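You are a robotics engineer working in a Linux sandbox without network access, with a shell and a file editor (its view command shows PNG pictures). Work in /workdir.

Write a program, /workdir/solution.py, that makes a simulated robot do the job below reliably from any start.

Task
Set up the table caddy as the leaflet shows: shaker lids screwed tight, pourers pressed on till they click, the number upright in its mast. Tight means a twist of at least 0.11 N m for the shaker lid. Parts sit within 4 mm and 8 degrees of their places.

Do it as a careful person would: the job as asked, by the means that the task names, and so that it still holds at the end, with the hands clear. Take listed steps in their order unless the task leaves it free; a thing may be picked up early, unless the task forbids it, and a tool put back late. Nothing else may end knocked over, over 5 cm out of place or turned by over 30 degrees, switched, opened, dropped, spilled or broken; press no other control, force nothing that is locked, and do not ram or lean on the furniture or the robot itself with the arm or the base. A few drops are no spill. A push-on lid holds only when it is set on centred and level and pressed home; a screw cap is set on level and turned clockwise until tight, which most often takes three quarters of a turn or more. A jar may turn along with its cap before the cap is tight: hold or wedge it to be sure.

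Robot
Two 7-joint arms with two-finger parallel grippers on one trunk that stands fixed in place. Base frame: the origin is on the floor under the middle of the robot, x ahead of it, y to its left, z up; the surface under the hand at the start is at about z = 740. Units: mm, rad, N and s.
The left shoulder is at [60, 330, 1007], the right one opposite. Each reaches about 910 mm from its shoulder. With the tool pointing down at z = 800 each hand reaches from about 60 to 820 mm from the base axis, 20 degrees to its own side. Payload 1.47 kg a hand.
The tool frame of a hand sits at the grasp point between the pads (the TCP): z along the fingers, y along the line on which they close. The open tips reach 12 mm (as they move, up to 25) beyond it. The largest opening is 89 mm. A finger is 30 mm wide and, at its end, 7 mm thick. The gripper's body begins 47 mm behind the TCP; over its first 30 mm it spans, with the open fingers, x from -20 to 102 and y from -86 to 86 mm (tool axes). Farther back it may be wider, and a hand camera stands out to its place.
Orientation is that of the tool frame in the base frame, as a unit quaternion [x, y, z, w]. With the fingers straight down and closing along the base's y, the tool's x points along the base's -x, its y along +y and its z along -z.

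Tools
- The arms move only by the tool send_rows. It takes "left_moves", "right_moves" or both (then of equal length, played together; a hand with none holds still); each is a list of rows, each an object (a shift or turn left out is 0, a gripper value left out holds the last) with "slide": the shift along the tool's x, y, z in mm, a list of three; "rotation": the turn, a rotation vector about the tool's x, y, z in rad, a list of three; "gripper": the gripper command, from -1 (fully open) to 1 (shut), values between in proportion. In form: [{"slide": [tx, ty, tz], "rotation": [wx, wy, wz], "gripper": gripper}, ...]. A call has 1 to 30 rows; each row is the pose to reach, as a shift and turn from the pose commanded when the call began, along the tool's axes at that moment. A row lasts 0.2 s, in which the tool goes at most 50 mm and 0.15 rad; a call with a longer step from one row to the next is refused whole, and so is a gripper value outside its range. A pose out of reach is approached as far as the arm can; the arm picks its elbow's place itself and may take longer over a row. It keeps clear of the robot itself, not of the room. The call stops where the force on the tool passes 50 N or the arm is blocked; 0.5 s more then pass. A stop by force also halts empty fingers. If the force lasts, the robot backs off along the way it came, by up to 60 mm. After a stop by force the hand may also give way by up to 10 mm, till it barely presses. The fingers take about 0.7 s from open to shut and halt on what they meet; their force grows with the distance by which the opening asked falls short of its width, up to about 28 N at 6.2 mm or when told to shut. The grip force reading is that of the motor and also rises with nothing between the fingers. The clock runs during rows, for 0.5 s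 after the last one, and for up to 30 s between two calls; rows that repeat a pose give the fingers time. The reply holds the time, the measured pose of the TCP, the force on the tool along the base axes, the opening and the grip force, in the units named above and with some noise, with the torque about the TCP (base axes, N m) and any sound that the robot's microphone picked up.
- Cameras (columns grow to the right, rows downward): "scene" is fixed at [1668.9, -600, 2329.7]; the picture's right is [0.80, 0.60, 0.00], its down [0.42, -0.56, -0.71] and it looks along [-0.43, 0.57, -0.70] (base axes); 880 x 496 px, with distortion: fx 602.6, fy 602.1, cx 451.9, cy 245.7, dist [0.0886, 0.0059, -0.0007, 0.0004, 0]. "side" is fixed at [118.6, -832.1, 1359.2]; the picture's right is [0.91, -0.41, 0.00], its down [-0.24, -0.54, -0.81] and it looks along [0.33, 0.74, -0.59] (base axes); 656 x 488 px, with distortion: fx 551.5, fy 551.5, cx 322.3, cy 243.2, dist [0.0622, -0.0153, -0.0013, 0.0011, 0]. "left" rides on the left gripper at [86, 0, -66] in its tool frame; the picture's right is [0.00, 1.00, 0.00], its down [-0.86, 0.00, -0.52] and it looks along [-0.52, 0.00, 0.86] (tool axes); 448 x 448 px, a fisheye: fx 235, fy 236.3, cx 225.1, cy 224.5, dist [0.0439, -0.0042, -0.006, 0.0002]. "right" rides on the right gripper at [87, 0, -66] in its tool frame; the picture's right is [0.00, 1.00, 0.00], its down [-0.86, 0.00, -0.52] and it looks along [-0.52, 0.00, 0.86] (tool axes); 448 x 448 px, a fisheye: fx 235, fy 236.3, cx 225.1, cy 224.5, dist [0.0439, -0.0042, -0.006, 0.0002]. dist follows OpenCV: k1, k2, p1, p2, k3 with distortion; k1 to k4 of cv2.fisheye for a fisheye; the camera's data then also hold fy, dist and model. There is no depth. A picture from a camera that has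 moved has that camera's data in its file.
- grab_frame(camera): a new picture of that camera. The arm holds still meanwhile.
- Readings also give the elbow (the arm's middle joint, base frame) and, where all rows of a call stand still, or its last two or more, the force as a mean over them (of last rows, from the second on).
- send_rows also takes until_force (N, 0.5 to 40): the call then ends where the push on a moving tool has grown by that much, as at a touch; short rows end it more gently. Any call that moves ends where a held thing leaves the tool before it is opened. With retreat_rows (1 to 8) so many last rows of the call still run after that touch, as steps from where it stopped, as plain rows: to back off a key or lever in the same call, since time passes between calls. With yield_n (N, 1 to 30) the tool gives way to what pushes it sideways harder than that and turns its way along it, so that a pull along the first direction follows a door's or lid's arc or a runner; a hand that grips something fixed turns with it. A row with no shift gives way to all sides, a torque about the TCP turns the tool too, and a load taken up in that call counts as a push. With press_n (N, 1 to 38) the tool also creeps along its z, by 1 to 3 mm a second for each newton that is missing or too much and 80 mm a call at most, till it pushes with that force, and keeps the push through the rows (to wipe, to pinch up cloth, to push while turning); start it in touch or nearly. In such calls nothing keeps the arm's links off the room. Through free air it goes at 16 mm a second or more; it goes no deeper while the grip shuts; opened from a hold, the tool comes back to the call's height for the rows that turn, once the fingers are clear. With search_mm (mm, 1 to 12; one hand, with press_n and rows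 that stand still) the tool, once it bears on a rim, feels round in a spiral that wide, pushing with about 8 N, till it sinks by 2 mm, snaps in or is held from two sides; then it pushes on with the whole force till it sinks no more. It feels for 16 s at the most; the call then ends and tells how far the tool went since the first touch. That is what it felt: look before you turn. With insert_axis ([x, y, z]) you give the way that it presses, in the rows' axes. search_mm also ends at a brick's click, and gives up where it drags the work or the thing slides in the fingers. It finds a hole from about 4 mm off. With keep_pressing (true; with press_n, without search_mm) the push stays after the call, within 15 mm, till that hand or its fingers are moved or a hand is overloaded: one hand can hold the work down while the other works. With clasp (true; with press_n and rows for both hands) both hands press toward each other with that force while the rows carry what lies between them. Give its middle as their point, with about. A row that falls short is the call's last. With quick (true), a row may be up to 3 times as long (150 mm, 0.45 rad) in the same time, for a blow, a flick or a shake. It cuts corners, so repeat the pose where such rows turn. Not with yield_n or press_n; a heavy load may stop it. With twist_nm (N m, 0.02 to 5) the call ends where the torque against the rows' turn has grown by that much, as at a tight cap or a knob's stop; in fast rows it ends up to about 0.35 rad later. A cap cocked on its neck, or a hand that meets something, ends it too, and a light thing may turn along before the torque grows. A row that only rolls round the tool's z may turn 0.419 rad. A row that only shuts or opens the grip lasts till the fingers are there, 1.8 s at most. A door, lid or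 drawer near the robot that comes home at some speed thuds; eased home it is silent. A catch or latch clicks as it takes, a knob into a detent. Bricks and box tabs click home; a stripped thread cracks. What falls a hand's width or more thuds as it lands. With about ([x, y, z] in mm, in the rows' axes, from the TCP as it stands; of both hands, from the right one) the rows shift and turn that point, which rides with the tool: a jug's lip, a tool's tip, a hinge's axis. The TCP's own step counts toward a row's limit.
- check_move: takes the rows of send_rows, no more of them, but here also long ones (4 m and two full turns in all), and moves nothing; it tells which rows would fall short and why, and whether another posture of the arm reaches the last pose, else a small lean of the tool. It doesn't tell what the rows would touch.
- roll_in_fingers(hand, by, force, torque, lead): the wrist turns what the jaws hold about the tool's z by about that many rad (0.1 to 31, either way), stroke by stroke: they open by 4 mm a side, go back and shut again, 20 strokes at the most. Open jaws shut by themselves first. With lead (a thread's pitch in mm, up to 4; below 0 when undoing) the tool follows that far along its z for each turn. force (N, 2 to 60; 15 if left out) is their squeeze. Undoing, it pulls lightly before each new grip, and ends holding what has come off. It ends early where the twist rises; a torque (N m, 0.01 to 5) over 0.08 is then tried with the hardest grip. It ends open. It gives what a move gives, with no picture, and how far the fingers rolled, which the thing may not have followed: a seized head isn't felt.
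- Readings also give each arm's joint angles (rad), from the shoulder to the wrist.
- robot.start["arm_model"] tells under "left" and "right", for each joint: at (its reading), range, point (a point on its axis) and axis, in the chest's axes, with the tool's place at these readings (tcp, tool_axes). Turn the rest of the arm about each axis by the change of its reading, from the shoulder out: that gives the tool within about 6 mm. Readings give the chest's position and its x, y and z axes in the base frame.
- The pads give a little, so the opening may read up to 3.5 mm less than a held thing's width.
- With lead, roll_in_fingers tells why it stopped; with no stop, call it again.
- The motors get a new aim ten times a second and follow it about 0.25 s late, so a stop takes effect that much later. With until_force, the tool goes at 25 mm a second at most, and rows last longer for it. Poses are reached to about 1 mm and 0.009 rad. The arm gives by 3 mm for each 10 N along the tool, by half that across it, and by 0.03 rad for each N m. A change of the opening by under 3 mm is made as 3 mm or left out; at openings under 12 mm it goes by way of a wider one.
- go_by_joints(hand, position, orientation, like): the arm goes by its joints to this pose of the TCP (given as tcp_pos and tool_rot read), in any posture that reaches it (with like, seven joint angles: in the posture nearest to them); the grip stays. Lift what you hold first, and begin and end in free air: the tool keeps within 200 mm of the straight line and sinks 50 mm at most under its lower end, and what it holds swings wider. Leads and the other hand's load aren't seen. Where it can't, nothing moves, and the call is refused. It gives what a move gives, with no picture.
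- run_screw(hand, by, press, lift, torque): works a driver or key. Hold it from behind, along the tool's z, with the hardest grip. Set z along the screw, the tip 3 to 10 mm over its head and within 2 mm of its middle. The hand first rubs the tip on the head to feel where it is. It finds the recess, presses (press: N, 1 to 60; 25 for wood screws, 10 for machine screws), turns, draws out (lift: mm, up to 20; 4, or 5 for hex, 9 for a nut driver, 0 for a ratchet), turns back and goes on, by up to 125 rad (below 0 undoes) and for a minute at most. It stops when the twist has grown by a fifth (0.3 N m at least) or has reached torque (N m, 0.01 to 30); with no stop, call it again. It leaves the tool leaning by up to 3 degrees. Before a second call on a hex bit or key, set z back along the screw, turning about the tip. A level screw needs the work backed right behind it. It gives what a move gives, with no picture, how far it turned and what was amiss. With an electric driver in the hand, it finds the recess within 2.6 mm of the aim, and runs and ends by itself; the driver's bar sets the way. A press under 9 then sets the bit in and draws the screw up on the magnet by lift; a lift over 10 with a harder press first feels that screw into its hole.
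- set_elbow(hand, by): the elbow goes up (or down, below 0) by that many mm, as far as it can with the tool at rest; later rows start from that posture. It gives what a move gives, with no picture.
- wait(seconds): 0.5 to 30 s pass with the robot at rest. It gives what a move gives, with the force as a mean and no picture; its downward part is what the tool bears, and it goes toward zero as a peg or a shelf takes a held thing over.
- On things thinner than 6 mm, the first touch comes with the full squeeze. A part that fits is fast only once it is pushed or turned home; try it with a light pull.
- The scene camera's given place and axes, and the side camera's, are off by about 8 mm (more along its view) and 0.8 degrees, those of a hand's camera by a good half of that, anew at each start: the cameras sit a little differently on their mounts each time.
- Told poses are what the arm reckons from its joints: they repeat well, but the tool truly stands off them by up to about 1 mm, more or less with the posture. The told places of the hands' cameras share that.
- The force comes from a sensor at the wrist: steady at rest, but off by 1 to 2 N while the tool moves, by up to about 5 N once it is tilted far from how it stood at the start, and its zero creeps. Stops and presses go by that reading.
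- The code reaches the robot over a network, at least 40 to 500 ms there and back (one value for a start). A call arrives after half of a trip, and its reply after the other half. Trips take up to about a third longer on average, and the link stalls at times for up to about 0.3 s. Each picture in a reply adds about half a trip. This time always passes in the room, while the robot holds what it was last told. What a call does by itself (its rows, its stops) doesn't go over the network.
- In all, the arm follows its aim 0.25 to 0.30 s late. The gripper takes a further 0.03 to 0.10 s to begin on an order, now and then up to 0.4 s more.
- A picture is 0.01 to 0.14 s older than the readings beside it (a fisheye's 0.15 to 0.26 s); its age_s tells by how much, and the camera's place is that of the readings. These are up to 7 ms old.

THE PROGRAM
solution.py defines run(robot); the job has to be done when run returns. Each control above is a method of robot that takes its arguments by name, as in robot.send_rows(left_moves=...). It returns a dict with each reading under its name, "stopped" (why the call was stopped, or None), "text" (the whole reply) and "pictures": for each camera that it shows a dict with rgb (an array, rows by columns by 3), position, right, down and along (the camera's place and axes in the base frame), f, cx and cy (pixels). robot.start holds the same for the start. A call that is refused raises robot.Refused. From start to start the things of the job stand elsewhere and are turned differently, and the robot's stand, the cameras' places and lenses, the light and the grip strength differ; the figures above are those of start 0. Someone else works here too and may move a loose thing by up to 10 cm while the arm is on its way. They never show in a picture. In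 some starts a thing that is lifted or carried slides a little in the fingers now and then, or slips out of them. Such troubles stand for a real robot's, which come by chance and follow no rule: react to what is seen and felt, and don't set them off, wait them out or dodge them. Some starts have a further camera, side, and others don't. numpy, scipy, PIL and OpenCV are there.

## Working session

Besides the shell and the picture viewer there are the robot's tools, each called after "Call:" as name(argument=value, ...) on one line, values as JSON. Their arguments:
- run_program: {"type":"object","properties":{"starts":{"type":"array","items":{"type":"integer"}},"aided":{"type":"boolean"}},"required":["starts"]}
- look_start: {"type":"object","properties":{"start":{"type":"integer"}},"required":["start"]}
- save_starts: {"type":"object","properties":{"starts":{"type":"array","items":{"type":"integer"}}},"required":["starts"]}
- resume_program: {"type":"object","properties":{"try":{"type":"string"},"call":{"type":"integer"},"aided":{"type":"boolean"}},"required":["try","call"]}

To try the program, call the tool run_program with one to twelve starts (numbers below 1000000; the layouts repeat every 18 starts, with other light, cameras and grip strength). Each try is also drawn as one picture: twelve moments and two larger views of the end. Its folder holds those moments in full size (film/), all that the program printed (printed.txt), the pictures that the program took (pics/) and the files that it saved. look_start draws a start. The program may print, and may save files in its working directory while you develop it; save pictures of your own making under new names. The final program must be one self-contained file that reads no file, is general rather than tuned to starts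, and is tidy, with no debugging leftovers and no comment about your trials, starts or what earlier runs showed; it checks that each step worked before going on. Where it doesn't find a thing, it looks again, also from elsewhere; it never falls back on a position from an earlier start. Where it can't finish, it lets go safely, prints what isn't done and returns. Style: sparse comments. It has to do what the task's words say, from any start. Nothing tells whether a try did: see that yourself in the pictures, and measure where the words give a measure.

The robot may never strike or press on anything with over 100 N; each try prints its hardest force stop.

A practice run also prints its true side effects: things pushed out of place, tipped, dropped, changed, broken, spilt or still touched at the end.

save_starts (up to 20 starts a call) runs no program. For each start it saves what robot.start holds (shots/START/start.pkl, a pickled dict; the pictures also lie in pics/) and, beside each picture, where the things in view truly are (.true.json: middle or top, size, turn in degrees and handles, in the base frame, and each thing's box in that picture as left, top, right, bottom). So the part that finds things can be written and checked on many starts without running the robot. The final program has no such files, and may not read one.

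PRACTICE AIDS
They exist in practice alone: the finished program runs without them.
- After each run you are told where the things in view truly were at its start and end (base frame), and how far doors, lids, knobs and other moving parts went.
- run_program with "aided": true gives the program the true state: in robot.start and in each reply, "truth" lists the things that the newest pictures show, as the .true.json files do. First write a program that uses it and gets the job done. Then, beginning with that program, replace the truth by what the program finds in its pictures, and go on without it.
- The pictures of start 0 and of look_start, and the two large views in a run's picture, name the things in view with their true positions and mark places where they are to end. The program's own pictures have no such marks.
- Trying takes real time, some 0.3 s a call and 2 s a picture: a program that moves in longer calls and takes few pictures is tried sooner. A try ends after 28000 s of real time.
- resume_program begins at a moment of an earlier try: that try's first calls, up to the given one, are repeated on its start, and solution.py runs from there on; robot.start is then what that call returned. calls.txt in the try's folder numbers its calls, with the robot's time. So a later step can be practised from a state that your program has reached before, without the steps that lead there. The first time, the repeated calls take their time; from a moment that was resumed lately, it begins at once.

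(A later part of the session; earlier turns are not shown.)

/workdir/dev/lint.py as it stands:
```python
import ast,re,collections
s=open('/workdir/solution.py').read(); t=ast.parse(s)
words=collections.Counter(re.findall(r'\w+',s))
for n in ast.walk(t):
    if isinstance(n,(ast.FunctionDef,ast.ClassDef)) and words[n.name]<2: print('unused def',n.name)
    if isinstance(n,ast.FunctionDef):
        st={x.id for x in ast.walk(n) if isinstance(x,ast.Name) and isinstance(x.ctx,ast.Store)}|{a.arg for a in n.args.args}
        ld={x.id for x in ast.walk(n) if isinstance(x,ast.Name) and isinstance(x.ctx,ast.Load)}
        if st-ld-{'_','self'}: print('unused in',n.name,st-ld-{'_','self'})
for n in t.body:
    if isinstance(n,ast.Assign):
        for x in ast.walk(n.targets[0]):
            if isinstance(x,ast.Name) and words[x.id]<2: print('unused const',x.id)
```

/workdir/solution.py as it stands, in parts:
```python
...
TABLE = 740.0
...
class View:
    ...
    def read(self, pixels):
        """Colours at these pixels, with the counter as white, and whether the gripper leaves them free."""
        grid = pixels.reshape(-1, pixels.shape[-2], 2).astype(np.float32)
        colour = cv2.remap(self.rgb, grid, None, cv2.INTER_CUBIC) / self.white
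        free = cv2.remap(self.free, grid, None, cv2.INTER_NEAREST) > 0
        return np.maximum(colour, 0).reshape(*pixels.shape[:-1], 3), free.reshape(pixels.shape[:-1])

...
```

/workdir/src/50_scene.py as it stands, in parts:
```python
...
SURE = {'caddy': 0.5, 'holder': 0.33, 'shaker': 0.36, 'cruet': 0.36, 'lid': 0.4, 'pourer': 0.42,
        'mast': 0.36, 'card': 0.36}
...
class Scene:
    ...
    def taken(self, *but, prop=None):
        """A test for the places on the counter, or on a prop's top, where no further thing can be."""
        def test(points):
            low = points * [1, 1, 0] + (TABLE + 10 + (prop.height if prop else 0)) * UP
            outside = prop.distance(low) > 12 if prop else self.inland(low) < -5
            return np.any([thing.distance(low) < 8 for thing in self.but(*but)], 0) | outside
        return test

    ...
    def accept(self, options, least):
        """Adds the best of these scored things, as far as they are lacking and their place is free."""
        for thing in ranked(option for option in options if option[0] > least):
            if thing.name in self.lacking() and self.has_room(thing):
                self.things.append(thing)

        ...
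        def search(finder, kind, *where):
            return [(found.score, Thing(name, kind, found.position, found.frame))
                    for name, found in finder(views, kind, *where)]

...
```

```bash
cd /workdir && ls && wc -l src/* && grep -n "on_top\|SURE" src/*
```

```text
chk.sh
dev
lm.py
mont.py
n.sh
notes.txt
pics
runs
shots
solution.py
src
src_v1
src_v10
src_v11
src_v2
src_v3
src_v4
src_v5
src_v6
src_v7
src_v8
src_v9
start0
tool_truth.py
v
    81 src/10_base.py
   143 src/20_view.py
    84 src/25_fit.py
   224 src/30_models.py
   295 src/35_find.py
   289 src/40_hand.py
   245 src/50_scene.py
   162 src/60_plan.py
   278 src/70_moves.py
   359 src/80_job.py
  2160 total
src/50_scene.py:7:SURE = {'caddy': 0.5, 'holder': 0.33, 'shaker': 0.36, 'cruet': 0.36, 'lid': 0.4, 'pourer': 0.42,
src/50_scene.py:112:        if found.score < SURE[thing.kind] * (0.75 if lenient else 1):
src/50_scene.py:149:        if max(found.score for _, found in fits) < SURE[thing.kind] - 0.06:
src/50_scene.py:230:                on_top = search(find_fallen, kind, self.taken(prop=prop), TABLE + prop.height)
src/50_scene.py:231:                self.accept(on_top, SURE[kind])
src/50_scene.py:232:                options[kind] += on_top
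src/70_moves.py:72:        if found.score < SURE['caddy']:
```

```bash
cd /workdir && cat src/50_scene* src/80_job*
```

```text
# ---------------------------------------------------------------- what stands where

PARTS = {'shaker': SHAKERS, 'cruet': CRUETS, 'mast': ['mast'], 'card': ['card'],
         'lid': ['lid'] * 3, 'pourer': ['pourer'] * 2}
SURE = {'caddy': 0.5, 'holder': 0.33, 'shaker': 0.36, 'cruet': 0.36, 'lid': 0.4, 'pourer': 0.42,
        'mast': 0.36, 'card': 0.36}
PROPS = 'holder', 'caddy'
PLAIN, LIKELY, SEATED = 0.48, 0.33, 0.3
FROM_CORNER = {'shelf': (810, 550, 0), 'cabinet': (-220, -370, 0)}
WORK_AREA = 490, 1000
HOLDER_PLAY = 8.5 * DEG


def ranked(options):
    return [thing for _, thing in sorted(options, key=lambda option: -option[0])]


def spread_out(points):
    chosen = []
    for point in points:
        if all(np.linalg.norm(point - other) > 60 for other in chosen):
            chosen.append(point)
    return chosen


class Scene:
    def __init__(self, things=()):
        self.things = list(things)
        self.corner = None
        self.misread_lids = []

    def get(self, name):
        return next((thing for thing in self.things if thing.name == name), None)

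    def loose(self, kind):
        return [thing for thing in self.things if thing.kind == kind and thing.base is None]

    def on(self, base):
        return [thing for thing in self.things if thing.base is base]

    def but(self, *these):
        return [thing for thing in self.things if thing not in these]

    def shift(self, thing, position, frame):
        """Moves a thing along with all that rests in it."""
        turn = frame @ thing.frame.T
        for other in self.on(thing):
            self.shift(other, position + turn @ (other.position - thing.position), turn @ other.frame)
        thing.position, thing.frame = position, frame

    def inland(self, points):
        """How far points lie within this job's part of the counter."""
        offset = (points - self.corner)[..., :2]
        return np.minimum(offset, WORK_AREA - offset).min(-1)

    def taken(self, *but, prop=None):
        """A test for the places on the counter, or on a prop's top, where no further thing can be."""
        def test(points):
            low = points * [1, 1, 0] + (TABLE + 10 + (prop.height if prop else 0)) * UP
            outside = prop.distance(low) > 12 if prop else self.inland(low) < -5
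            return np.any([thing.distance(low) < 8 for thing in self.but(*but)], 0) | outside
        return test

    def by_props(self, points):
        return np.min([self.get(prop).distance(points) for prop in PROPS], 0) < 75

    def hidden(self, thing):
        """A test for the points of a thing that others cover in a picture."""
        def test(points, view):
            rays = points[:, None] + unit(view.eye - points)[:, None] * np.arange(8, 190, 4.0)[:, None]
            covered = np.zeros(len(points), bool)
            for other in self.but(thing):
                if other.distance(rays[::6, ::4]).min() < 30:
                    covered |= (other.distance(rays) < 1.5).any(1)
            return covered
        return test

    def track(self, thing, views, span, yaw=0.0, start=None):
        """Fits a thing near its last place; span gives the shifts and turns allowed, in level axes with this yaw."""
        ways, basis, start = np.flatnonzero(span), spin(yaw), start or thing
        pivot = start.position + start.frame[:, 2] * GRIP_HEIGHT.get(thing.kind, 0)

        def pose(values):
            six = np.zeros(6)
            six[ways] = values
            turn = turned(basis @ six[3:])
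            return pivot + basis @ six[:3] + turn @ (start.position - pivot), turn @ start.frame

        span = (np.array(span) * [1, 1, 1, DEG, DEG, DEG])[ways]
        if thing.kind == 'lid' and not thing.pitch and ways[-1] == 5:
            return fit_lid(views, pose, np.zeros(len(ways) - 1), span[:-1], self.hidden(thing))
        return fit(views, shape_of(thing.kind, thing.pitch), pose, np.zeros(len(ways)), span, self.hidden(thing))

    def locate(self, thing, views, reach):
        """Fits a thing within reach of its place, but not along a flat one that is seen from its end."""
        turn = 12 if thing.lying else 0 if thing.pitch or thing.kind in ROUND else 6 if thing.kind in PARTS else 4
        along = thing.kind not in FLAT or thing.lying
        rough = self.track(thing, views, (reach * along, reach, 0, 0, 0, turn), thing.yaw)
        # Leaving the height free takes up what is left of the camera's error.
        fine = 2.5 * along, 2.5, 2.5, 0, 0, turn / 6
        fits = [self.track(thing, views, fine, thing.yaw, start) for start in (thing, rough)]
        return replace(max(fits, key=score_of), seen=fits[0].seen)

    def measure(self, thing, views, reach=12, lenient=False):
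        """Corrects a thing's place, unless too little of it is in sight."""
        found = self.locate(thing, views, reach)
        if found.seen < 0.1:
            return
        lenient = lenient or np.linalg.norm((found.position - thing.position)[:2]) < 2.5
        if found.score < SURE[thing.kind] * (0.75 if lenient else 1):
            raise Lost(thing)
        self.shift(thing, np.r_[found.position[:2], thing.position[2]], found.frame)

    def tipped_over(self, pourer, view):
        """Whether a lying pourer is in the other of its two rests."""
        place = np.r_[pourer.point(z=GRIP_HEIGHT['pourer'])[:2], pourer.yaw]
        other = Thing('pourer', 'pourer', *resting('pourer', 115 if pourer.pitch == 90 else 90)(place))
        return Scene(self.but(pourer)).locate(other, [view], 12).score > self.locate(pourer, [view], 3).score + 0.03

    def check_side(self, lid, view):
        """Tells from a close picture which way up a lid is; a mistake is noted for the next stocktaking."""
        pitch = 0 if shows_holes(view, lid.position[:2]) else 180
        if pitch != lid.pitch:
            self.misread_lids.append(resting('lid', pitch)(lid.position[:2]))
            raise Lost(lid)

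    def still_there(self, thing, view):
        try:
            self.measure(thing, [view])
        except Lost:
            return False
        return True

    def measure_held(self, hand, view, doubt=0.0):
        """Finds how the held thing lies in the fingers; a slide has to fit better than none by the doubt."""
        thing, yaw, fits = hand.held, hand.pose[3], []
        offset, frame = hand.first_hold
        unslid = replace(thing, position=hand.tcp + hand.tool @ offset, frame=hand.tool @ frame)
        from_above = abs(unit(unslid.position - view.eye)[2]) > 0.4
        in_depth = from_above and thing.kind not in FLAT
        for drop, tip, reach in [(0, 0, 0.2), *product((-7, 7, 22), (0, 8), [1])]:
            start = replace(unslid, position=unslid.position - drop * UP)
            rough = self.track(thing, [view], np.multiply(reach, (6 * in_depth, 0, 8, 0, tip, 0)), yaw, start)
            found = self.track(thing, [view], (1.5 * in_depth, 2 * from_above, 1.5, 0, tip / 4, 0), yaw, rough)
            fits.append((found.score - doubt * bool(drop) - 0.1 * bool(tip) - 0.04 * (drop > 15), found))
        _, found = max(fits, key=lambda entry: entry[0])
        if max(found.score for _, found in fits) < SURE[thing.kind] - 0.06:
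            raise Trouble(f'the {thing.name} is not seen well in the hand')
        thing.position, thing.frame = found.position, found.frame
        hand.hold = (thing.position - hand.tcp) @ hand.tool, hand.tool.T @ thing.frame

    def put(self, name, found):
        if not self.get(name):
            self.things.append(Thing(name, name, found.position, found.frame))
        self.shift(self.get(name), found.position, found.frame)

    def shown(self, thing, views):
        """How well the pictures show a thing in its seat."""
        near = nearest_views(views, thing.point(z=GRIP_HEIGHT[thing.kind]), 4)
        turn = 0 if thing.kind in ROUND else 4
        found = self.track(thing, near, (4, 4, 4 * (thing.kind == 'lid'), 0, 0, turn))
        return found.score - 0.2 * (thing.kind == 'card' and len(views) > 1 and not name_of(views, found, 'card'))

    def tilted(self, card, views):
        """Fits the seated card with one corner free to ride up on the end of the slot."""
        starts = [replace(card, position=card.point(-tilt / 3, 0, abs(tilt) / 2),
                          frame=card.frame @ turned([0, tilt * DEG, 0])) for tilt in (-12, 0, 12)]
        rough = [self.track(card, views, (4, 6, 3, 0, 5, 4), card.yaw, start) for start in starts]
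        return max((self.track(card, views, (2, 2, 2, 3, 3, 2), card.yaw, start) for start in rough), key=score_of)

    def in_seats(self, name, kind, views):
        """A part in each of its empty seats, with how well that fits; an empty well looks a bit like a jar."""
        for base, foot in SEATS[name].items():
            base = self.get(base)
            if base and name not in [thing.name for thing in self.on(base)] and base.base is not self.get('holder'):
                for tilt in product((0, -HOLDER_PLAY, HOLDER_PLAY) if base.kind == 'holder' else [0], repeat=2):
                    thing = Thing(name, kind, base.point(*foot), base.frame @ turned([*tilt, 0]), base)
                    yield self.shown(thing, views) - 0.1 * (kind in JARS) - 0.06 * any(tilt), thing

    def lacking(self):
        names = [name for names in PARTS.values() for name in names]
        for thing in self.things:
            if thing.kind in PARTS:
                names.remove(thing.name)
        return names

    def has_room(self, thing):
        free = thing.base or thing.propped or not self.taken()(thing.point(z=GRIP_HEIGHT[thing.kind]))
        return free and thing not in self.things

    def accept(self, options, least):
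        """Adds the best of these scored things, as far as they are lacking and their place is free."""
        for thing in ranked(option for option in options if option[0] > least):
            if thing.name in self.lacking() and self.has_room(thing):
                self.things.append(thing)

    def take_stock(self, views, caddy):
        """Finds all things anew: first the plain ones, then the doubtful and, on a later look, the fallen.
        Returns the places that need a closer look."""
        later = bool(self.things)
        self.things = [thing for thing in self.things if thing.seated or thing.kind not in PARTS]
        self.put('caddy', caddy)
        if not later:
            self.corner = find_corner(views)
            self.things += [Thing(name, name, self.corner + place, np.eye(3)) for name, place in FROM_CORNER.items()]
            self.put('leaflet', find_leaflet(views))
        self.put('holder', find_holder(views, self.taken(self.get('holder')), self.get('holder')))
        for thing in sorted(self.things, key=lambda thing: -thing.position[2]):
            if thing.base and not thing.base.closed and not self.on(thing) and self.shown(thing, views) < SEATED:
                self.things.remove(thing)

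        def search(finder, kind, *where):
            return [(found.score, Thing(name, kind, found.position, found.frame))
                    for name, found in finder(views, kind, *where)]

        options = {kind: [] for kind in PARTS}
        for least, (kind, names) in product((PLAIN, LIKELY), PARTS.items()):
            wanted = set(names) & set(self.lacking())
            if wanted and least == PLAIN:
                options[kind] += [] if kind in FLAT else search(find_loose, kind, self.taken())
                options[kind] += [option for name in wanted for option in self.in_seats(name, kind, views)]
            elif wanted and later and kind != 'pourer':
                options[kind] += search(find_fallen, kind, self.taken())
                options[kind] += search(find_propped, kind, self.by_props) if kind in FLAT else []
            self.accept(options[kind], least)
        for (kind, names), prop in product(PARTS.items(), map(self.get, PROPS)):
            if later and set(names) & set(self.lacking()):
                on_top = search(find_fallen, kind, self.taken(prop=prop), TABLE + prop.height)
                self.accept(on_top, SURE[kind])
                options[kind] += on_top
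        for lid, (position, frame) in product(self.loose('lid'), self.misread_lids):
            if np.linalg.norm((lid.position - position)[:2]) < 8:
                lid.position, lid.frame = position, frame
        guesses = ranked(option for kind in PARTS if set(PARTS[kind]) & set(self.lacking()) for option in options[kind])
        doubtful = [lid for lid in self.loose('lid') if lid.pitch] + list(filter(self.has_room, guesses))
        return spread_out([thing.point(z=GRIP_HEIGHT[thing.kind] / 2) for thing in doubtful])[:3]

    def free_spots(self, thing, near):
        """Roomy places on the counter, spread out, near a point."""
        spots = self.corner + [(x, y, 0) for x in range(70, 400, 35) for y in range(70, 850, 35)]
        room = np.min([other.distance(spots + 12 * UP) for other in self.but(thing)], 0)
        order = np.argsort(np.linalg.norm(spots - near, axis=1) / 8 - np.minimum(room, 100))
        return spread_out(spots[order][room[order] > 42])[:12]


# ---------------------------------------------------------------- the steps of the leaflet

ATTEMPTS = 8
DOUBTS = 0.14, 0.0, 0.07, 0.14
PITCH, THREAD = 4.0, 7.0
TIGHT = 0.18
CANT = 11 * DEG
PIVOT = 12.0
GIVE = np.array([0.25, 0.25, 0.35])


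class Job(Worker):
    def sink(self, hand, pose, force, by=3.0, step=2.5):
        """Lowers the held thing till it bears; returns how far above the pose it then is."""
        hand.line_to(raised(pose, -by), step, until_force=force)
        return hand.tcp[2] - pose[2]

    def goal(self, name, base, **manner):
        return Goal(SEATS[name][base], self.scene.get(base), **manner)

    def feel_in(self, hand, pose):
        """Lowers the held thing into a hole, feeling round for it if it lands on the rim."""
        mast = hand.held.kind == 'mast'
        if self.sink(hand, pose, 4, 20 if mast else 4) > 5:
            hand.search()
        # How high the mast sits in the fingers is hard to see, so its socket is felt.
        return hand.tcp[2] - pose[2] < 18 and self.caught(hand) if mast else hand.tcp[2] - pose[2] < 5

    def holds_fast(self, hand, free):
        """Whether a jar's weight comes along with a short lift of its cap; if so, both are lowered again."""
        pose = hand.pose
        hand.move(raised(pose, 9), 3)
        if hand.force[2] > free[2] - 0.8:
            return False
        self.sink(hand, pose, 3, 1, 1.5)
        return True

    def confirm(self, hand, goal):
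        """Lets go and checks in a picture that the thing sits in its place."""
        thing = self.let_go(hand, goal.base)
        thing.position, thing.frame = goal.place, goal.base.frame
        view = hand.look()
        self.scene.measure(self.scene.get('caddy'), [view], 6)
        if self.scene.shown(thing, [view]) < SEATED:
            raise Trouble(f'the {thing.name} does not sit in its place')

    def insert(self, things, goal, offsets=(0, 0, 0, 0)):
< truncated lines 295-314 >
...'caddy', turns=(0, PI), rise=36), (0, 0, 7, -7))

    def screw_lid(self, name):
        goal = self.goal('lid', name, rise=22, back=40, sweep=4)
        hand = self.grip_again(goal) if self.scene.on(goal.base) else self.set_lid_on(goal)
        self.tighten(hand, goal)
        goal.base.closed = True
        self.confirm(hand, goal)

    def set_lid_on(self, goal):
        move = self.fetch(self.scene.loose('lid'), goal)
        hand = move.hand
        for doubt in DOUBTS:
            pose = self.bring(hand, goal, move.set_yaw, doubt)
            free = hand.force
            if abs(self.sink(hand, pose, 4, 0, 1.5) - THREAD) < 2.5:
                return hand
            if self.holds_fast(hand, free):
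                lid = self.let_go(hand, goal.base)
                lid.position, lid.frame = goal.place + (THREAD - 1.5) * UP, goal.base.frame
                return self.grip_again(goal)
            hand.move(raised(pose, goal.rise), 8)
        raise Trouble('the lid does not sit on the neck')

    def grip_again(self, goal):
        """Grips a lid that is on its jar but not yet tight."""
        lid = self.scene.on(goal.base)[0]
        move = self.choose([lid], goal)
        if not move:
            raise Trouble('the lid is out of reach')
        self.seize(replace(move, yaw=move.set_yaw))
        self.scene.measure_held(move.hand, move.hand.look())
        goal.base.position = np.r_[lid.position[:2], goal.base.position[2]]
        return move.hand

    def stroke_range(self, hand, goal):
        """The yaws between which the hand can turn about the lid, clockwise."""
        costs = set_costs(hand, hand.opening, hand.hold, replace(goal, sweep=0, back=0, rise=0), self.obstacles(hand))
        here = int(np.abs(wrap(YAWS - hand.pose[3])).argmin())
        costs, rolls = np.roll(costs, -here), np.roll(hand.posture(goal.pose(hand.hold, YAWS))[2], -here)
        fine = (costs <= costs[np.arange(-goal.sweep, 1)].max() + 0.8) & (np.abs(rolls - rolls[0]) < 2.6)
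        ahead, behind = (fine[way * np.arange(1, 13)].cumprod().sum() for way in (-1, 1))
        ahead = max(ahead, goal.sweep)
        yaw = hand.pose[3]
        return yaw + min(behind, 14 - ahead) * 10 * DEG, yaw - ahead * 10 * DEG

    def cants(self, hand, goal, first, last):
        """Ways to cant a jar, each with the yaw to start turning from; inward comes first, as the caddy tips less."""
        inward, others = self.scene.get('caddy').frame[:, 1], self.obstacles(hand, goal.base)
        pivot, yaws = goal.base.point(z=PIVOT), np.arange(first, last + 33 * DEG, -10 * DEG)

        def cost(way, yaw):
            ends = np.array([canted(goal.pose(hand.hold, end), pivot, way, CANT) for end in (yaw, yaw - 33 * DEG)])
            gaps = hand.gaps(ends, others, WIDTHS['lid'])
            return np.minimum(hand.strain(ends), 50).sum() + 8 * np.exp(-gaps / 6).sum()

        costs = np.array([[cost(way, yaw) for yaw in yaws] for way in (inward, -inward)])
        return [(way, yaws[row.argmin()]) for way, row in zip((inward, -inward), costs) if row.min() < costs.min() + 3]

    def tighten(self, hand, goal):
        """Runs the lid down its thread stroke by stroke, then draws it tight."""
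        lid, hold, yaw = hand.held, hand.hold, hand.pose[3]
        first, last = self.stroke_range(hand, goal)
        manners = cycle(product(self.cants(hand, goal, first, last), (4, 10)))
        (way, final), press = next(manners)
        height, rest, snug = lid.position[2] - goal.place[2], None, False

        def helix(angle):
            return raised(goal.pose(hold, angle), max(height - PITCH * max(yaw - angle, 0) / (2 * PI), 0))

        for _ in range(26):
            hand.call([{'gripper': 1}] + hand.rows([raised(helix(yaw), -1.0 if snug else -2.5)] * 2))
            hand.held, drawn = lid, snug
            if snug:
                stroke = [helix(angle) for angle in np.arange(yaw, last, -3 * DEG)[:12]]
                twist = self.draw_tight(hand, goal, stroke, way, press, rest)
                if twist > TIGHT:
                    if height > 4:
                        raise Trouble('the lid jams before it is down')
                    return
                snug = twist > 0.07
            else:
                stroke = [raised(helix(angle), -2.5) for angle in np.linspace(yaw, last, int((yaw - last) / 0.11) + 2)]
                stopped = hand.call(hand.rows(stroke[1:]), twist_nm=0.1)
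                down = height - PITCH * (yaw - last) / (2 * PI) < -0.5
                snug = bool(stopped) or down or rest is not None and self.twist(hand, rest) > 0.07
            here = hand.near(helix(last + 1))[3]
            height, yaw = height - PITCH * (yaw - here) / (2 * PI), here
            hand.held, lid.base = None, goal.base
            hand.grip(WIDTHS['lid'] + 13)
            if drawn:
                self.scene.measure(self.scene.get('caddy'), [hand.look()], 6)
                (way, final), press = next(manners)
            start = min(final, first) if snug else first
            while hand.follow([helix(angle) for angle in np.linspace(here, start, int(abs(start - here) / 0.13) + 2)]):
                here = hand.near(helix(last + 1))[3]
                first = start = here - 20 * DEG
                if first < last + 25 * DEG:
                    raise Trouble('the hand cannot turn back')
            yaw, rest = start, hand.wrench
        raise Trouble('the lid does not get tight')

    def twist(self, hand, rest):
        """The torque against a clockwise turn, about the held thing's own axis."""
        load = hand.wrench - rest
        return (load[3:] + np.cross(hand.tcp - hand.held.position, load[:3]) / 1000) @ hand.held.frame[:, 2]

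    def draw_tight(self, hand, goal, poses, way, press, rest):
        """Cants the jar till it jams in its well, turns the lid on in small steps and returns the greatest twist."""
        pivot, shift, twist = goal.base.point(z=PIVOT), np.zeros(3), 0.0
        for share, pose in [(share, poses[0]) for share in (0.35, 0.65, 0.85, 1)] + [(1, pose) for pose in poses]:
            if hand.follow([shifted(canted(pose, pivot, way, share * CANT), shift)]):
                break
            twist = max(twist, self.twist(hand, rest) if pose is not poses[0] else 0)
            if twist > TIGHT:
                break
            excess = hand.force - rest[:3] - press * UP + 4.5 * way
            shift = np.clip(shift + np.clip(GIVE * excess, -1.5, 1.5), [-8, -8, -4], [8, 8, 4])
        pose = pose + [0, 0, 0, 2 * DEG, 0]
        hand.follow([shifted(canted(pose, pivot, way, part * share * CANT), part * shift)
                     for part in np.linspace(1, 0, 6)])
        return twist

    def press_pourer(self, name):
        jar = self.scene.get(name)
        for hand in self.hands:
            hand.clicks = 0
        try:
            if not self.scene.on(jar):
                self.insert(self.scene.loose('pourer'), self.goal('pourer', name, rise=30))
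            if not any(hand.clicks for hand in self.hands):
                self.press_home(self.scene.on(jar)[0])
        finally:
            jar.closed = any(hand.clicks for hand in self.hands)

    def press_home(self, pourer):
        """Presses on the cap with the fingertips on both sides of the spout, harder step by step, till it clicks."""
        options = []
        for hand, lean in product(self.hands, np.r_[LEANS, -32 * DEG, -42 * DEG]):
            poses = pressing(pourer.point(z=CAP_TOP), YAWS, lean)
            costs = pick_costs(hand, poses, 28, 45, self.scene.but(pourer, pourer.base))
            costs += 3 * abs(lean) + np.abs(wrap(YAWS - hand.pose[3])) / 5
            costs += np.linalg.norm(hand.tcp - pourer.position) / 500
            options.append((costs.min(), hand, YAWS[costs.argmin()], lean))
        _, hand, yaw, lean = min(options, key=lambda option: option[0])
        self.use(hand)
        hand.grip(pourer.jaws)
        self.go(hand, raised(pressing(pourer.point(z=CAP_TOP), yaw, lean), 45))
        view = hand.look()
        self.scene.measure(self.scene.get('caddy'), [view])
        self.scene.measure(pourer, [view], 5)
        hand.grip(13)
        pose, rest = pressing(pourer.point(z=CAP_TOP), yaw, lean), hand.force
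        if abs(self.sink(hand, pose, 4, 4, 2) - 1) < 4.5:
            pose = start = hand.pose
            for _ in range(18):
                load = hand.force - rest
                pose = shifted(pose, np.clip(GIVE * (load - 48 * UP), -2.5, 2.5))
                if hand.clicks or load[2] > 41 or hand.tcp[2] < start[2] - 6 or hand.follow([pose]):
                    break
        hand.line_to(raised(hand.pose, 8), 8)
        hand.move(raised(hand.pose, 40), 12)
        if not hand.clicks:
            raise Trouble('the pourer does not click')

    def slot_card(self, name):
        goal = self.goal(name, 'mast', turns=(0, PI), rise=32, back=45)
        move = self.fetch([self.scene.get(name)], goal)
        hand = move.hand
        for doubt, overshoot in zip(DOUBTS, (2.5, 5, 0.5, 7)):
            pose = self.bring(hand, goal, move.set_yaw, doubt / 2)
            entered = self.enter_slot(hand, goal, pose, overshoot)
            if entered and self.sink(hand, pose, 3, 4, 1.0) < 5 and self.caught(hand):
                return self.confirm(hand, goal)
            hand.move(raised(hand.pose, 22), 8)
        raise Trouble('the card does not go into the slot')

    def enter_slot(self, hand, goal, pose, overshoot):
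        """Dips one corner of the card into the slot, takes up the mast's play with it and swings the card upright."""
        way = min(1, -1, key=lambda way: hand.strain(pose + [0, 0, 20, 0, way * 14 * DEG]))
        along, across = heading(pose[3]) * way, heading(pose[3] + PI / 2)
        corner = (goal.place - 30 * along - pose[:3]) @ tool_of(pose)

        def tipped(tilt, inset, depth):
            lean = pose[4] + way * tilt * DEG
            place = goal.place + (inset - 30) * along + aside * across + (13 - depth) * UP
            return np.r_[place - axes(pose[3], lean) @ corner, pose[3], lean]

        for aside in 0, 0.9, -0.9, 1.8, -1.8:
            hand.move(tipped(14, 9, -14), 10)
            hand.move(tipped(14, 9, -6), 3)
            aside += (tipped(14, 9, -6)[:3] - hand.tcp) @ across
            if self.sink(hand, tipped(14, 9, 6), 2, 0, 0.8) < 2.5:
                hand.follow(between(tipped(14, 9, 6), tipped(11, -overshoot, 6), 1.5)
                            + between(tipped(11, -overshoot, 6), tipped(0, -overshoot, 6), 0.7), until_force=5)
                return abs(hand.pose[4] - pose[4]) < 1.5 * DEG
        return False

    def caught(self, hand):
        """Whether the held thing meets its slot on both faces; it is left midway between these touches."""
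        pose, touches = raised(hand.pose, 1.5), []
        for side in 1, -1:
            if hand.line_to(shifted(pose, 15 * side * hand.tool[:, 1]), 2, until_force=2):
                touches.append(hand.tcp - pose[:3])
        hand.move(shifted(pose, sum(touches) / 2 if len(touches) == 2 else 0), 3)
        return len(touches) == 2

    def steps(self):
        """The steps still to do, in their order."""
        seated = {thing.name for thing in self.scene.things if thing.seated}
        closed = {thing.name for thing in self.scene.things if thing.closed}
        groups = (('{} shaker in its well', self.seat_jar, SHAKERS, seated),
                  ('lid tight on the {}', self.screw_lid, SHAKERS, closed),
                  ('{} cruet in its well', self.seat_jar, CRUETS, seated),
                  ('pourer clicked onto the {}', self.press_pourer, CRUETS, closed),
                  ('{} in its socket', self.seat_mast, ['mast'], seated),
                  ('number {} in the mast', self.slot_card, ['card'], seated))
        return [(title.format(name), step, name)
                for title, step, names, done in groups for name in names if name not in done]

    def inspect(self):
        """Checks from three sides that all parts sit in the caddy."""
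        caddy = self.scene.get('caddy')
        hand = self.hands[int(caddy.position[1] < 0)]
        self.use(hand)
        self.go(hand, (min(caddy.position[0] - 60, 540), caddy.position[1], 1020, 0, 10 * DEG))
        hand.grip(OPEN)
        views = []
        for aside, yaw in (-90, 40), (0, 0), (90, -40):
            self.go(hand, (min(caddy.position[0] - 60, 540), caddy.position[1] + aside, 1020, yaw * DEG, 10 * DEG))
            views.append(hand.look())
        self.scene.measure(caddy, views)
        card = self.scene.get('card')
        found = self.scene.tilted(card, views)
        if found.score > PLAIN and abs(found.frame[2, 0]) > 7 * DEG:
            card.position, card.frame, card.base = found.position, found.frame, None
            self.slot_card('card')
            raise Trouble('the card was askew and has been set again')
        for thing in self.scene.things:
            if thing.base and not self.scene.on(thing) and self.scene.shown(thing, views) < SEATED:
                thing.base.closed = False
                raise Lost(thing)

    def clear(self, keep=()):
        """Lifts both hands clear, after putting back what they hold unless it is of a kind to keep."""
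        for hand in self.hands:
            if hand.held and hand.held.base:
                self.let_go(hand, hand.held.base)
            if hand.tcp[2] < 950:
                hand.line_to(raised(hand.pose, 45), 15)
            if hand.held and hand.held.kind not in keep:
                self.put_back(hand)

    def attempt(self, action, *arguments):
        try:
            action(*arguments)
        except (Trouble, self.hands[0].robot.Refused) as trouble:
            print('Trouble:', trouble)
            return False
        return True

    def set_up(self, attempt):
        self.clear(keep=FLAT if attempt % 2 else ())
        if not any(hand.held for hand in self.hands):
            self.survey(attempt)
        for _, step, name in self.steps():
            step(name)
        self.inspect()

    def work(self):
        """Tries till all is done, or till the same step has failed too often."""
        failures, left = 0, np.inf
        while failures < ATTEMPTS and not self.attempt(self.set_up, failures):
            failures = failures + 1 if len(self.steps()) >= left else 1
            left = min(left, len(self.steps()))
        self.attempt(self.clear)
        for hand in self.hands:
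            if hand.held:
                self.attempt(self.lay_down, hand)
            self.attempt(self.park, hand)
        if failures == ATTEMPTS:
            print('Not done:', '; '.join([title for title, _, _ in self.steps()] + ['final check']))

    def lay_down(self, hand):
        """Lowers the held thing right where it is till it bears, and lets go."""
        hand.line_to(raised(hand.pose, TABLE - hand.tcp[2]), 5, until_force=3)
        self.let_go(hand, None)


def run(robot):
    Job(robot).work()
```

```bash
cd /workdir && python3 - <<'EOF'
p='src/50_scene.py'
s=open(p).read()
old="""                on_top = search(find_fallen, kind, self.taken(prop=prop), TABLE + prop.height)
                self.accept(on_top, SURE[kind])
"""
new="""                on_top = search(find_fallen, kind, self.taken(prop=prop), TABLE + prop.height)
                on_top = [(score - CLUTTER[prop.kind], thing) for score, thing in on_top]
                self.accept(on_top, SURE[kind])
"""
assert old in s
s=s.replace(old,new)
s=s.replace("PROPS = 'holder', 'caddy'\n","PROPS = 'holder', 'caddy'\nCLUTTER = {'holder': 0.0, 'caddy': 0.18}\n")
open(p,'w').write(s)
EOF
python3 dev/build.py && python3 dev/lint.py; awk 'length>120{print FILENAME": "FNR}' solution.py; wc -l solution.py; cp -r src src_v12
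```

```text
unused in leaflet_shape {'eye'}
unused def run
2162 solution.py
```

```bash
cd /workdir && cat src/70_moves.py; sed -n 45,72p src/80_job.py
```

```text
# ---------------------------------------------------------------- looking, fetching and bringing

class Worker:
    def __init__(self, robot):
        self.hands = [Hand(robot, 'left'), Hand(robot, 'right')]
        self.scene = Scene()

    def obstacles(self, hand, *but):
        other = self.hands[hand is self.hands[0]]
        return self.scene.but(hand.held, *but) + [Thing('hand', 'hand', other.tcp, np.eye(3))]

    def go(self, hand, pose):
        hand.travel(np.array(pose, float), self.obstacles(hand))

    def park(self, hand):
        rest = np.array([310, 450 * hand.side, 1050, 50 * DEG * hand.side, 0])
        if np.linalg.norm(hand.tcp - rest[:3]) > 30:
            self.go(hand, rest)

    def use(self, hand):
        self.park(self.hands[hand is self.hands[0]])

    def survey(self, attempt):
        """Looks over the counter with both hands, calibrates their cameras on the caddy and finds all things."""
        scout, before = self.hands[0], self.scene.get('caddy')
        self.use(scout)
        self.go(scout, (520, 0, 1060, 0, 10 * DEG))
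        scout.grip(OPEN)
        x, y = np.clip(find_caddy([scout.look()], before)[:2], (430, -100), (640, 100))
        views, vary = [], (attempt + 1) % 3 - 1
        for hand in self.hands:
            self.use(hand)
            hand.grip(OPEN)
            side, out, seen = hand.side, 40 - 40 * hand.side, []
            for ahead, aside, z, yaw, lean in (
                    (-70, y * side, 985, 0, 10), (-40, 60, 1030, -30, 15), (-40, 130 + out, 1000, -100, 10),
                    (-30, 250 + out, 1030, 0, 20), (-40, 220 + out, 1000, 80, 10), (-80, 280 + out, 1010, 135, 0)):
                yaw = (yaw - 15 * abs(vary)) * side
                self.go(hand, (x + ahead - 30 * abs(vary), (aside + 45 * vary) * side, z, yaw * DEG, lean * DEG))
                seen.append(hand.look())
            if hand.tint is None:
                hand.calibrate(seen)
            views += seen
        caddy = fit(views, caddy_shape, standing(TABLE), find_caddy(views, before), (6, 6, 3 * DEG))
        doubtful = self.scene.take_stock(views, caddy)
        if doubtful:
            self.scene.take_stock(views + list(self.close_ups(doubtful)), caddy)
        if self.scene.lacking():
            raise Trouble('not found: ' + ', '.join(self.scene.lacking()))

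    def close_ups(self, places):
        """Pictures of these places from nearby, from two sides with each hand that gets there easily."""
        for hand, place in product(self.hands[::-1], places):
            poses = np.array([(*place[:2], TABLE + 170, yaw, 15 * DEG) for yaw in YAWS])
            costs = pick_costs(hand, poses, OPEN, 0, self.scene.things)
            for index in np.argsort(costs)[:9:8]:
                if costs[index] < 3:
                    self.use(hand)
                    self.go(hand, poses[index])
                    yield hand.look()

    def follow_caddy(self, hand):
        """Finds the caddy again after it was moved, without putting the load down."""
        caddy, views = self.scene.get('caddy'), []
        hand.line_to(raised(hand.pose, 100), 20)
        for aside in -50, 50:
            self.go(hand, (min(caddy.position[0] - 50, 520), caddy.position[1] + aside, 1000, 0, 10 * DEG))
            views.append(hand.look())
        found = fit(views, caddy_shape, standing(TABLE), find_caddy(views, caddy), (6, 6, 3 * DEG))
        if found.score < SURE['caddy']:
            raise Lost(caddy)
        self.scene.put('caddy', found)

    def works(self, move, goal):
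        """Whether the arm has a way for the whole of a move."""
        hand, thing = move.hand, move.thing
        pick = grasp(thing, move.yaw, move.lean)
        hover, hold = raised(pick, HOVER[thing.kind]), hold_of(thing, pick)
        end = goal.lookout(goal.pose(hold, move.set_yaw))
        there = hand.routes(hand.pose, hover, self.obstacles(hand), thing.jaws, None, 22, hand.roll)
        on = hand.routes(hover, end, self.obstacles(hand, thing), thing.width, load_balls(thing.kind, hold), 14)
        return bool(there and on)

    def choose(self, things, goal, limit=np.inf):
        found = [move for thing in things for move in moves(self.hands, thing, goal, self.scene.but(thing))]
        found = sorted((move for move in found if move.cost < limit), key=lambda move: move.cost)[:12]
        for move in found:
            self.use(move.hand)
            if self.works(move, goal):
                return move
        for move in found[:1]:
            move.hand.misses.append(grasp(move.thing, move.yaw, move.lean))
        return None

    def stopovers(self, thing, goal):
        """Places on the counter from which a thing can be taken to its goal, as goals, the best first."""
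        pitch = 90 if thing.pitch and (thing.kind == 'pourer' or not goal.base) else 0
        yaws = np.arange(0, 360, 40) * DEG if pitch or thing.kind in FLAT else [0.0]
        others, options = self.scene.but(thing), []
        for spot, yaw in product(self.scene.free_spots(thing, goal.place), yaws):
            there = Thing(thing.name, thing.kind, *resting(thing.kind, pitch)(np.r_[spot[:2], yaw]))
            onward = moves(self.hands, there, goal, others)
            if onward and min(other.distance(there.position) for other in others) > 30:
                stop = Goal(there.position, turns=(yaw,) * (len(yaws) > 1), pitch=pitch)
                options.append((onward[0].cost + np.linalg.norm((spot - thing.position)[:2]) / 200, stop))
        return [stop for _, stop in sorted(options, key=lambda option: option[0])]

    def restage(self, thing, goal):
        """Lays a thing where it can be taken to the goal or, failing that, to such a place; returns whether it did."""
        stops = self.stopovers(thing, goal)[:16] if thing.pitch or thing.kind not in FLAT else []
        inverted = thing.pitch == 180
        for stop in stops:
            stop = Goal(stop.foot + RESTS['lid'][90] * UP, pitch=90) if inverted else stop
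            move = self.choose([thing], stop, 9)
            if move:
                self.take(move)
                (self.turn_over if inverted else self.put_down)(move.hand, stop, move.set_yaw)
                return True
        return bool(thing.lying and stops and not stops[0].pitch) and self.restage(thing, stops[0])

    def shift_clear(self, thing):
        """Lifts a fallen thing to a roomier place, as it lies; returns whether it did."""
        for spot in self.scene.free_spots(thing, thing.position) if thing.pitch else []:
            stop = Goal(spot + RESTS[thing.kind][thing.pitch] * UP, pitch=thing.pitch)
            move = np.linalg.norm(spot - thing.position) > 50 and self.choose([thing], stop)
            if move:
                self.take(move)
                self.put_down(move.hand, stop, move.set_yaw)
                return True
        return False

    def push_clear(self, thing):
        for _, hand, start, end in pushes(self.hands, thing, self.scene.but(thing), self.scene.inland)[:12]:
            self.use(hand)
            hand.grip(0)
            if hand.route(raised(start, 50), self.obstacles(hand), None) is not None:
                self.go(hand, raised(start, 50))
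                hand.move(start, 4, until_force=5)
                if hand.line_to(end, 4, until_force=5):
                    hand.misses.append(start)
                hand.line_to(shifted(hand.pose, 8 * unit(start[:3] - end[:3])))
                return

    def fetch(self, things, goal):
        """Picks up one of these things so that it can go to the goal, laying it elsewhere first if need be."""
        for hand in self.hands:
            if hand.held in things:
                return Move(0, hand.held, hand, *hand.pose[3:], hand.pose[3])
        move = self.choose(things, goal, 7)
        for _ in range(4):
            if not move:
                things = sorted(things, key=lambda thing: thing.pitch)
                moved = any(self.restage(thing, goal) for thing in things)
                move = self.choose(things, goal)
                if not (move or moved or self.shift_clear(things[0])):
                    break
        if not move:
            if not things[0].base:
                self.push_clear(things[0])
            raise Trouble(f'no grasp takes the {things[0].name} to its place')
        self.take(move)
        return move

    def take(self, move):
        self.seize(move)
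        move.thing.base = None
        move.hand.move(raised(move.hand.pose, 28), 12)

    def seize(self, move):
        hand, thing, kind = move.hand, move.thing, move.thing.kind
        directed = thing.lying or kind in FLAT
        yaw = move.yaw - directed * thing.yaw

        def pose():
            return grasp(thing, yaw + directed * thing.yaw, move.lean)

        hand.grip(thing.jaws)
        self.go(hand, raised(pose(), HOVER[kind]))
        view = hand.look()
        if thing.base:
            self.scene.measure(thing.base.base or thing.base, [view])
        elif kind == 'lid' and not thing.lying:
            self.scene.check_side(thing, view)
        self.scene.measure(thing, [view], 4 if thing.base else 12)
        if kind == 'pourer' and thing.lying and self.scene.tipped_over(thing, view):
            raise Lost(thing)
        hand.move(raised(pose(), HOVER[kind] - 12))
        try:
            if hand.line_to(pose(), 5, until_force=8) and hand.tcp[2] > pose()[2] + 2.5:
                raise Lost(thing)
            self.scene.measure(thing, [hand.look()], 5, lenient=True)
            hand.call([{'gripper': 1}])
            if not -3.8 < hand.opening - thing.width < 2 or hand.opening < 1:
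                raise Lost(thing)
        except Lost:
            hand.misses.append(pose())
            hand.grip(thing.jaws)
            hand.move(raised(hand.pose, HOVER[kind]))
            raise
        position, frame = hold_of(thing, hand.pose)
        grip = position + GRIP_HEIGHT[kind] * frame[:, 2]
        if directed:
            across = frame[:, 0 if thing.lying else 1]
            frame = Rotation.align_vectors([across * [0, 1, 0]], [across])[0].as_matrix() @ frame
        hand.held, hand.picked = thing, hand.pose
        hand.hold = hand.first_hold = grip * [1, 0, 1] - GRIP_HEIGHT[kind] * frame[:, 2], frame

    def bring(self, hand, goal, yaw, doubt):
        """Carries the held thing to just above its seat; returns the tool's pose at the seat."""
        caddy = self.scene.get('caddy')
        for _ in range(5):
            yaws = goal.yaws(hand.hold)
            costs = set_costs(hand, hand.opening, hand.hold, goal, self.obstacles(hand)) + np.abs(wrap(yaws - yaw))
            if not np.isfinite(costs).any():
                raise Trouble(f'the {hand.held.name} cannot be set down as it is held')
            yaw = yaws[costs.argmin()]
            planned = goal.pose(hand.hold, yaw)
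            hand.check_grip()
            self.go(hand, goal.lookout(planned))
            hand.check_grip()
            view = hand.look()
            self.scene.measure_held(hand, view, doubt)
            if not self.scene.still_there(caddy, view):
                self.follow_caddy(hand)
                continue
            if goal.base is not caddy:
                self.scene.measure(goal.base, [view], 5)
            yaws = goal.yaws(hand.hold)
            pose = goal.pose(hand.hold, yaws[np.abs(wrap(yaws - yaw)).argmin()])
            if np.linalg.norm(pose[:3] - planned[:3]) < 8:
                hand.move(raised(pose, goal.rise), 15)
                return pose
        raise Trouble(f'the place for the {hand.held.name} does not keep still')

    def let_go(self, hand, base, press=0.0):
        thing, hand.held = hand.held, None
        thing.base = base
        hand.follow([raised(hand.pose, -press)])
        hand.grip(min(hand.opening + 14, OPEN))
        hand.move(raised(hand.pose, HOVER[thing.kind]), 15)
        return thing

    def put_down(self, hand, goal, yaw):
        # A pourer that meets the counter with its open end first rocks over onto its spout.
        dip = 2.5 * (goal.pitch == 90 and hand.held.kind == 'pourer')
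        pose = replace(goal, pitch=goal.pitch + dip).pose(hand.hold, yaw)
        self.go(hand, raised(pose, 30))
        hand.line_to(raised(pose, -4), 2.5, until_force=3)
        thing = self.let_go(hand, None, 1.5)
        grip = thing.point(z=GRIP_HEIGHT[thing.kind])
        thing.position, thing.frame = resting(thing.kind, goal.pitch)(np.r_[grip[:2], thing.yaw])

    def turn_over(self, hand, goal, yaw):
        """Drags a lid over the counter on its side, so that it swivels in a light grip and settles on its rim."""
        pose = goal.pose(hand.hold, yaw)
        way = -tool_of(pose) @ hand.hold[1][:, 2]
        pose = shifted(pose, -20 * way)
        self.go(hand, raised(pose, 30))
        hand.line_to(raised(pose, -8), 2.5, until_force=3)
        hand.grip(hand.opening - 1.8)
        hand.line_to(shifted(hand.pose, 36 * way - 8 * UP), 2, until_force=22)
        lid = self.let_go(hand, None)
        lid.position, lid.frame = resting('lid')((lid.position - 5 * way)[:2])

    def put_back(self, hand):
        """Sets the held thing down by feel where it was picked up; one from a slot goes on a free spot instead."""
        self.use(hand)
        pose = hand.picked
        if hand.held.kind in FLAT and hand.opening < 20:
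            goals = [Goal(spot) for spot in self.scene.free_spots(hand.held, pose[:3])]
            costs = np.array([set_costs(hand, hand.opening, hand.hold, goal, self.obstacles(hand)) for goal in goals])
            spot, yaw = np.unravel_index(costs.round().argmin(), costs.shape)
            pose = goals[spot].pose(hand.hold, YAWS[yaw])
        self.go(hand, raised(pose, 50))
        hand.line_to(raised(pose, -12), 3, until_force=3)
        self.let_go(hand, None, 1.5)
        self.scene.measure(self.scene.get('caddy'), [view], 6)
        if self.scene.shown(thing, [view]) < SEATED:
            raise Trouble(f'the {thing.name} does not sit in its place')

    def insert(self, things, goal, offsets=(0, 0, 0, 0)):
        move = self.fetch(things, goal)
        hand, caddy = move.hand, self.scene.get('caddy')
        for doubt, offset in zip(DOUBTS, offsets):
            pose = self.bring(hand, goal, move.set_yaw, doubt + 0.12 * (move.thing.kind == 'mast' and doubt > 0))
            if offset:
                pose = shifted(pose, offset * heading(pose[3]))
                hand.move(raised(pose, goal.rise))
            free = hand.force
            seated = self.feel_in(hand, pose) and self.scene.still_there(caddy, hand.look())
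            if seated or goal.base.kind in JARS and self.holds_fast(hand, free):
                return self.confirm(hand, goal)
            hand.move(raised(pose, goal.rise), 8)
        hand.misses.append(pose)
        raise Trouble(f'the {move.thing.name} does not go in')

    def seat_jar(self, name):
        self.insert([self.scene.get(name)], self.goal(name, 'caddy', rise=36))

    def seat_mast(self, name):
        self.insert([self.scene.get(name)], self.goal(name, 'caddy', turns=(0, PI), rise=36), (0, 0, 7, -7))

    def screw_lid(self, name):
        goal = self.goal('lid', name, rise=22, back=40, sweep=4)
```

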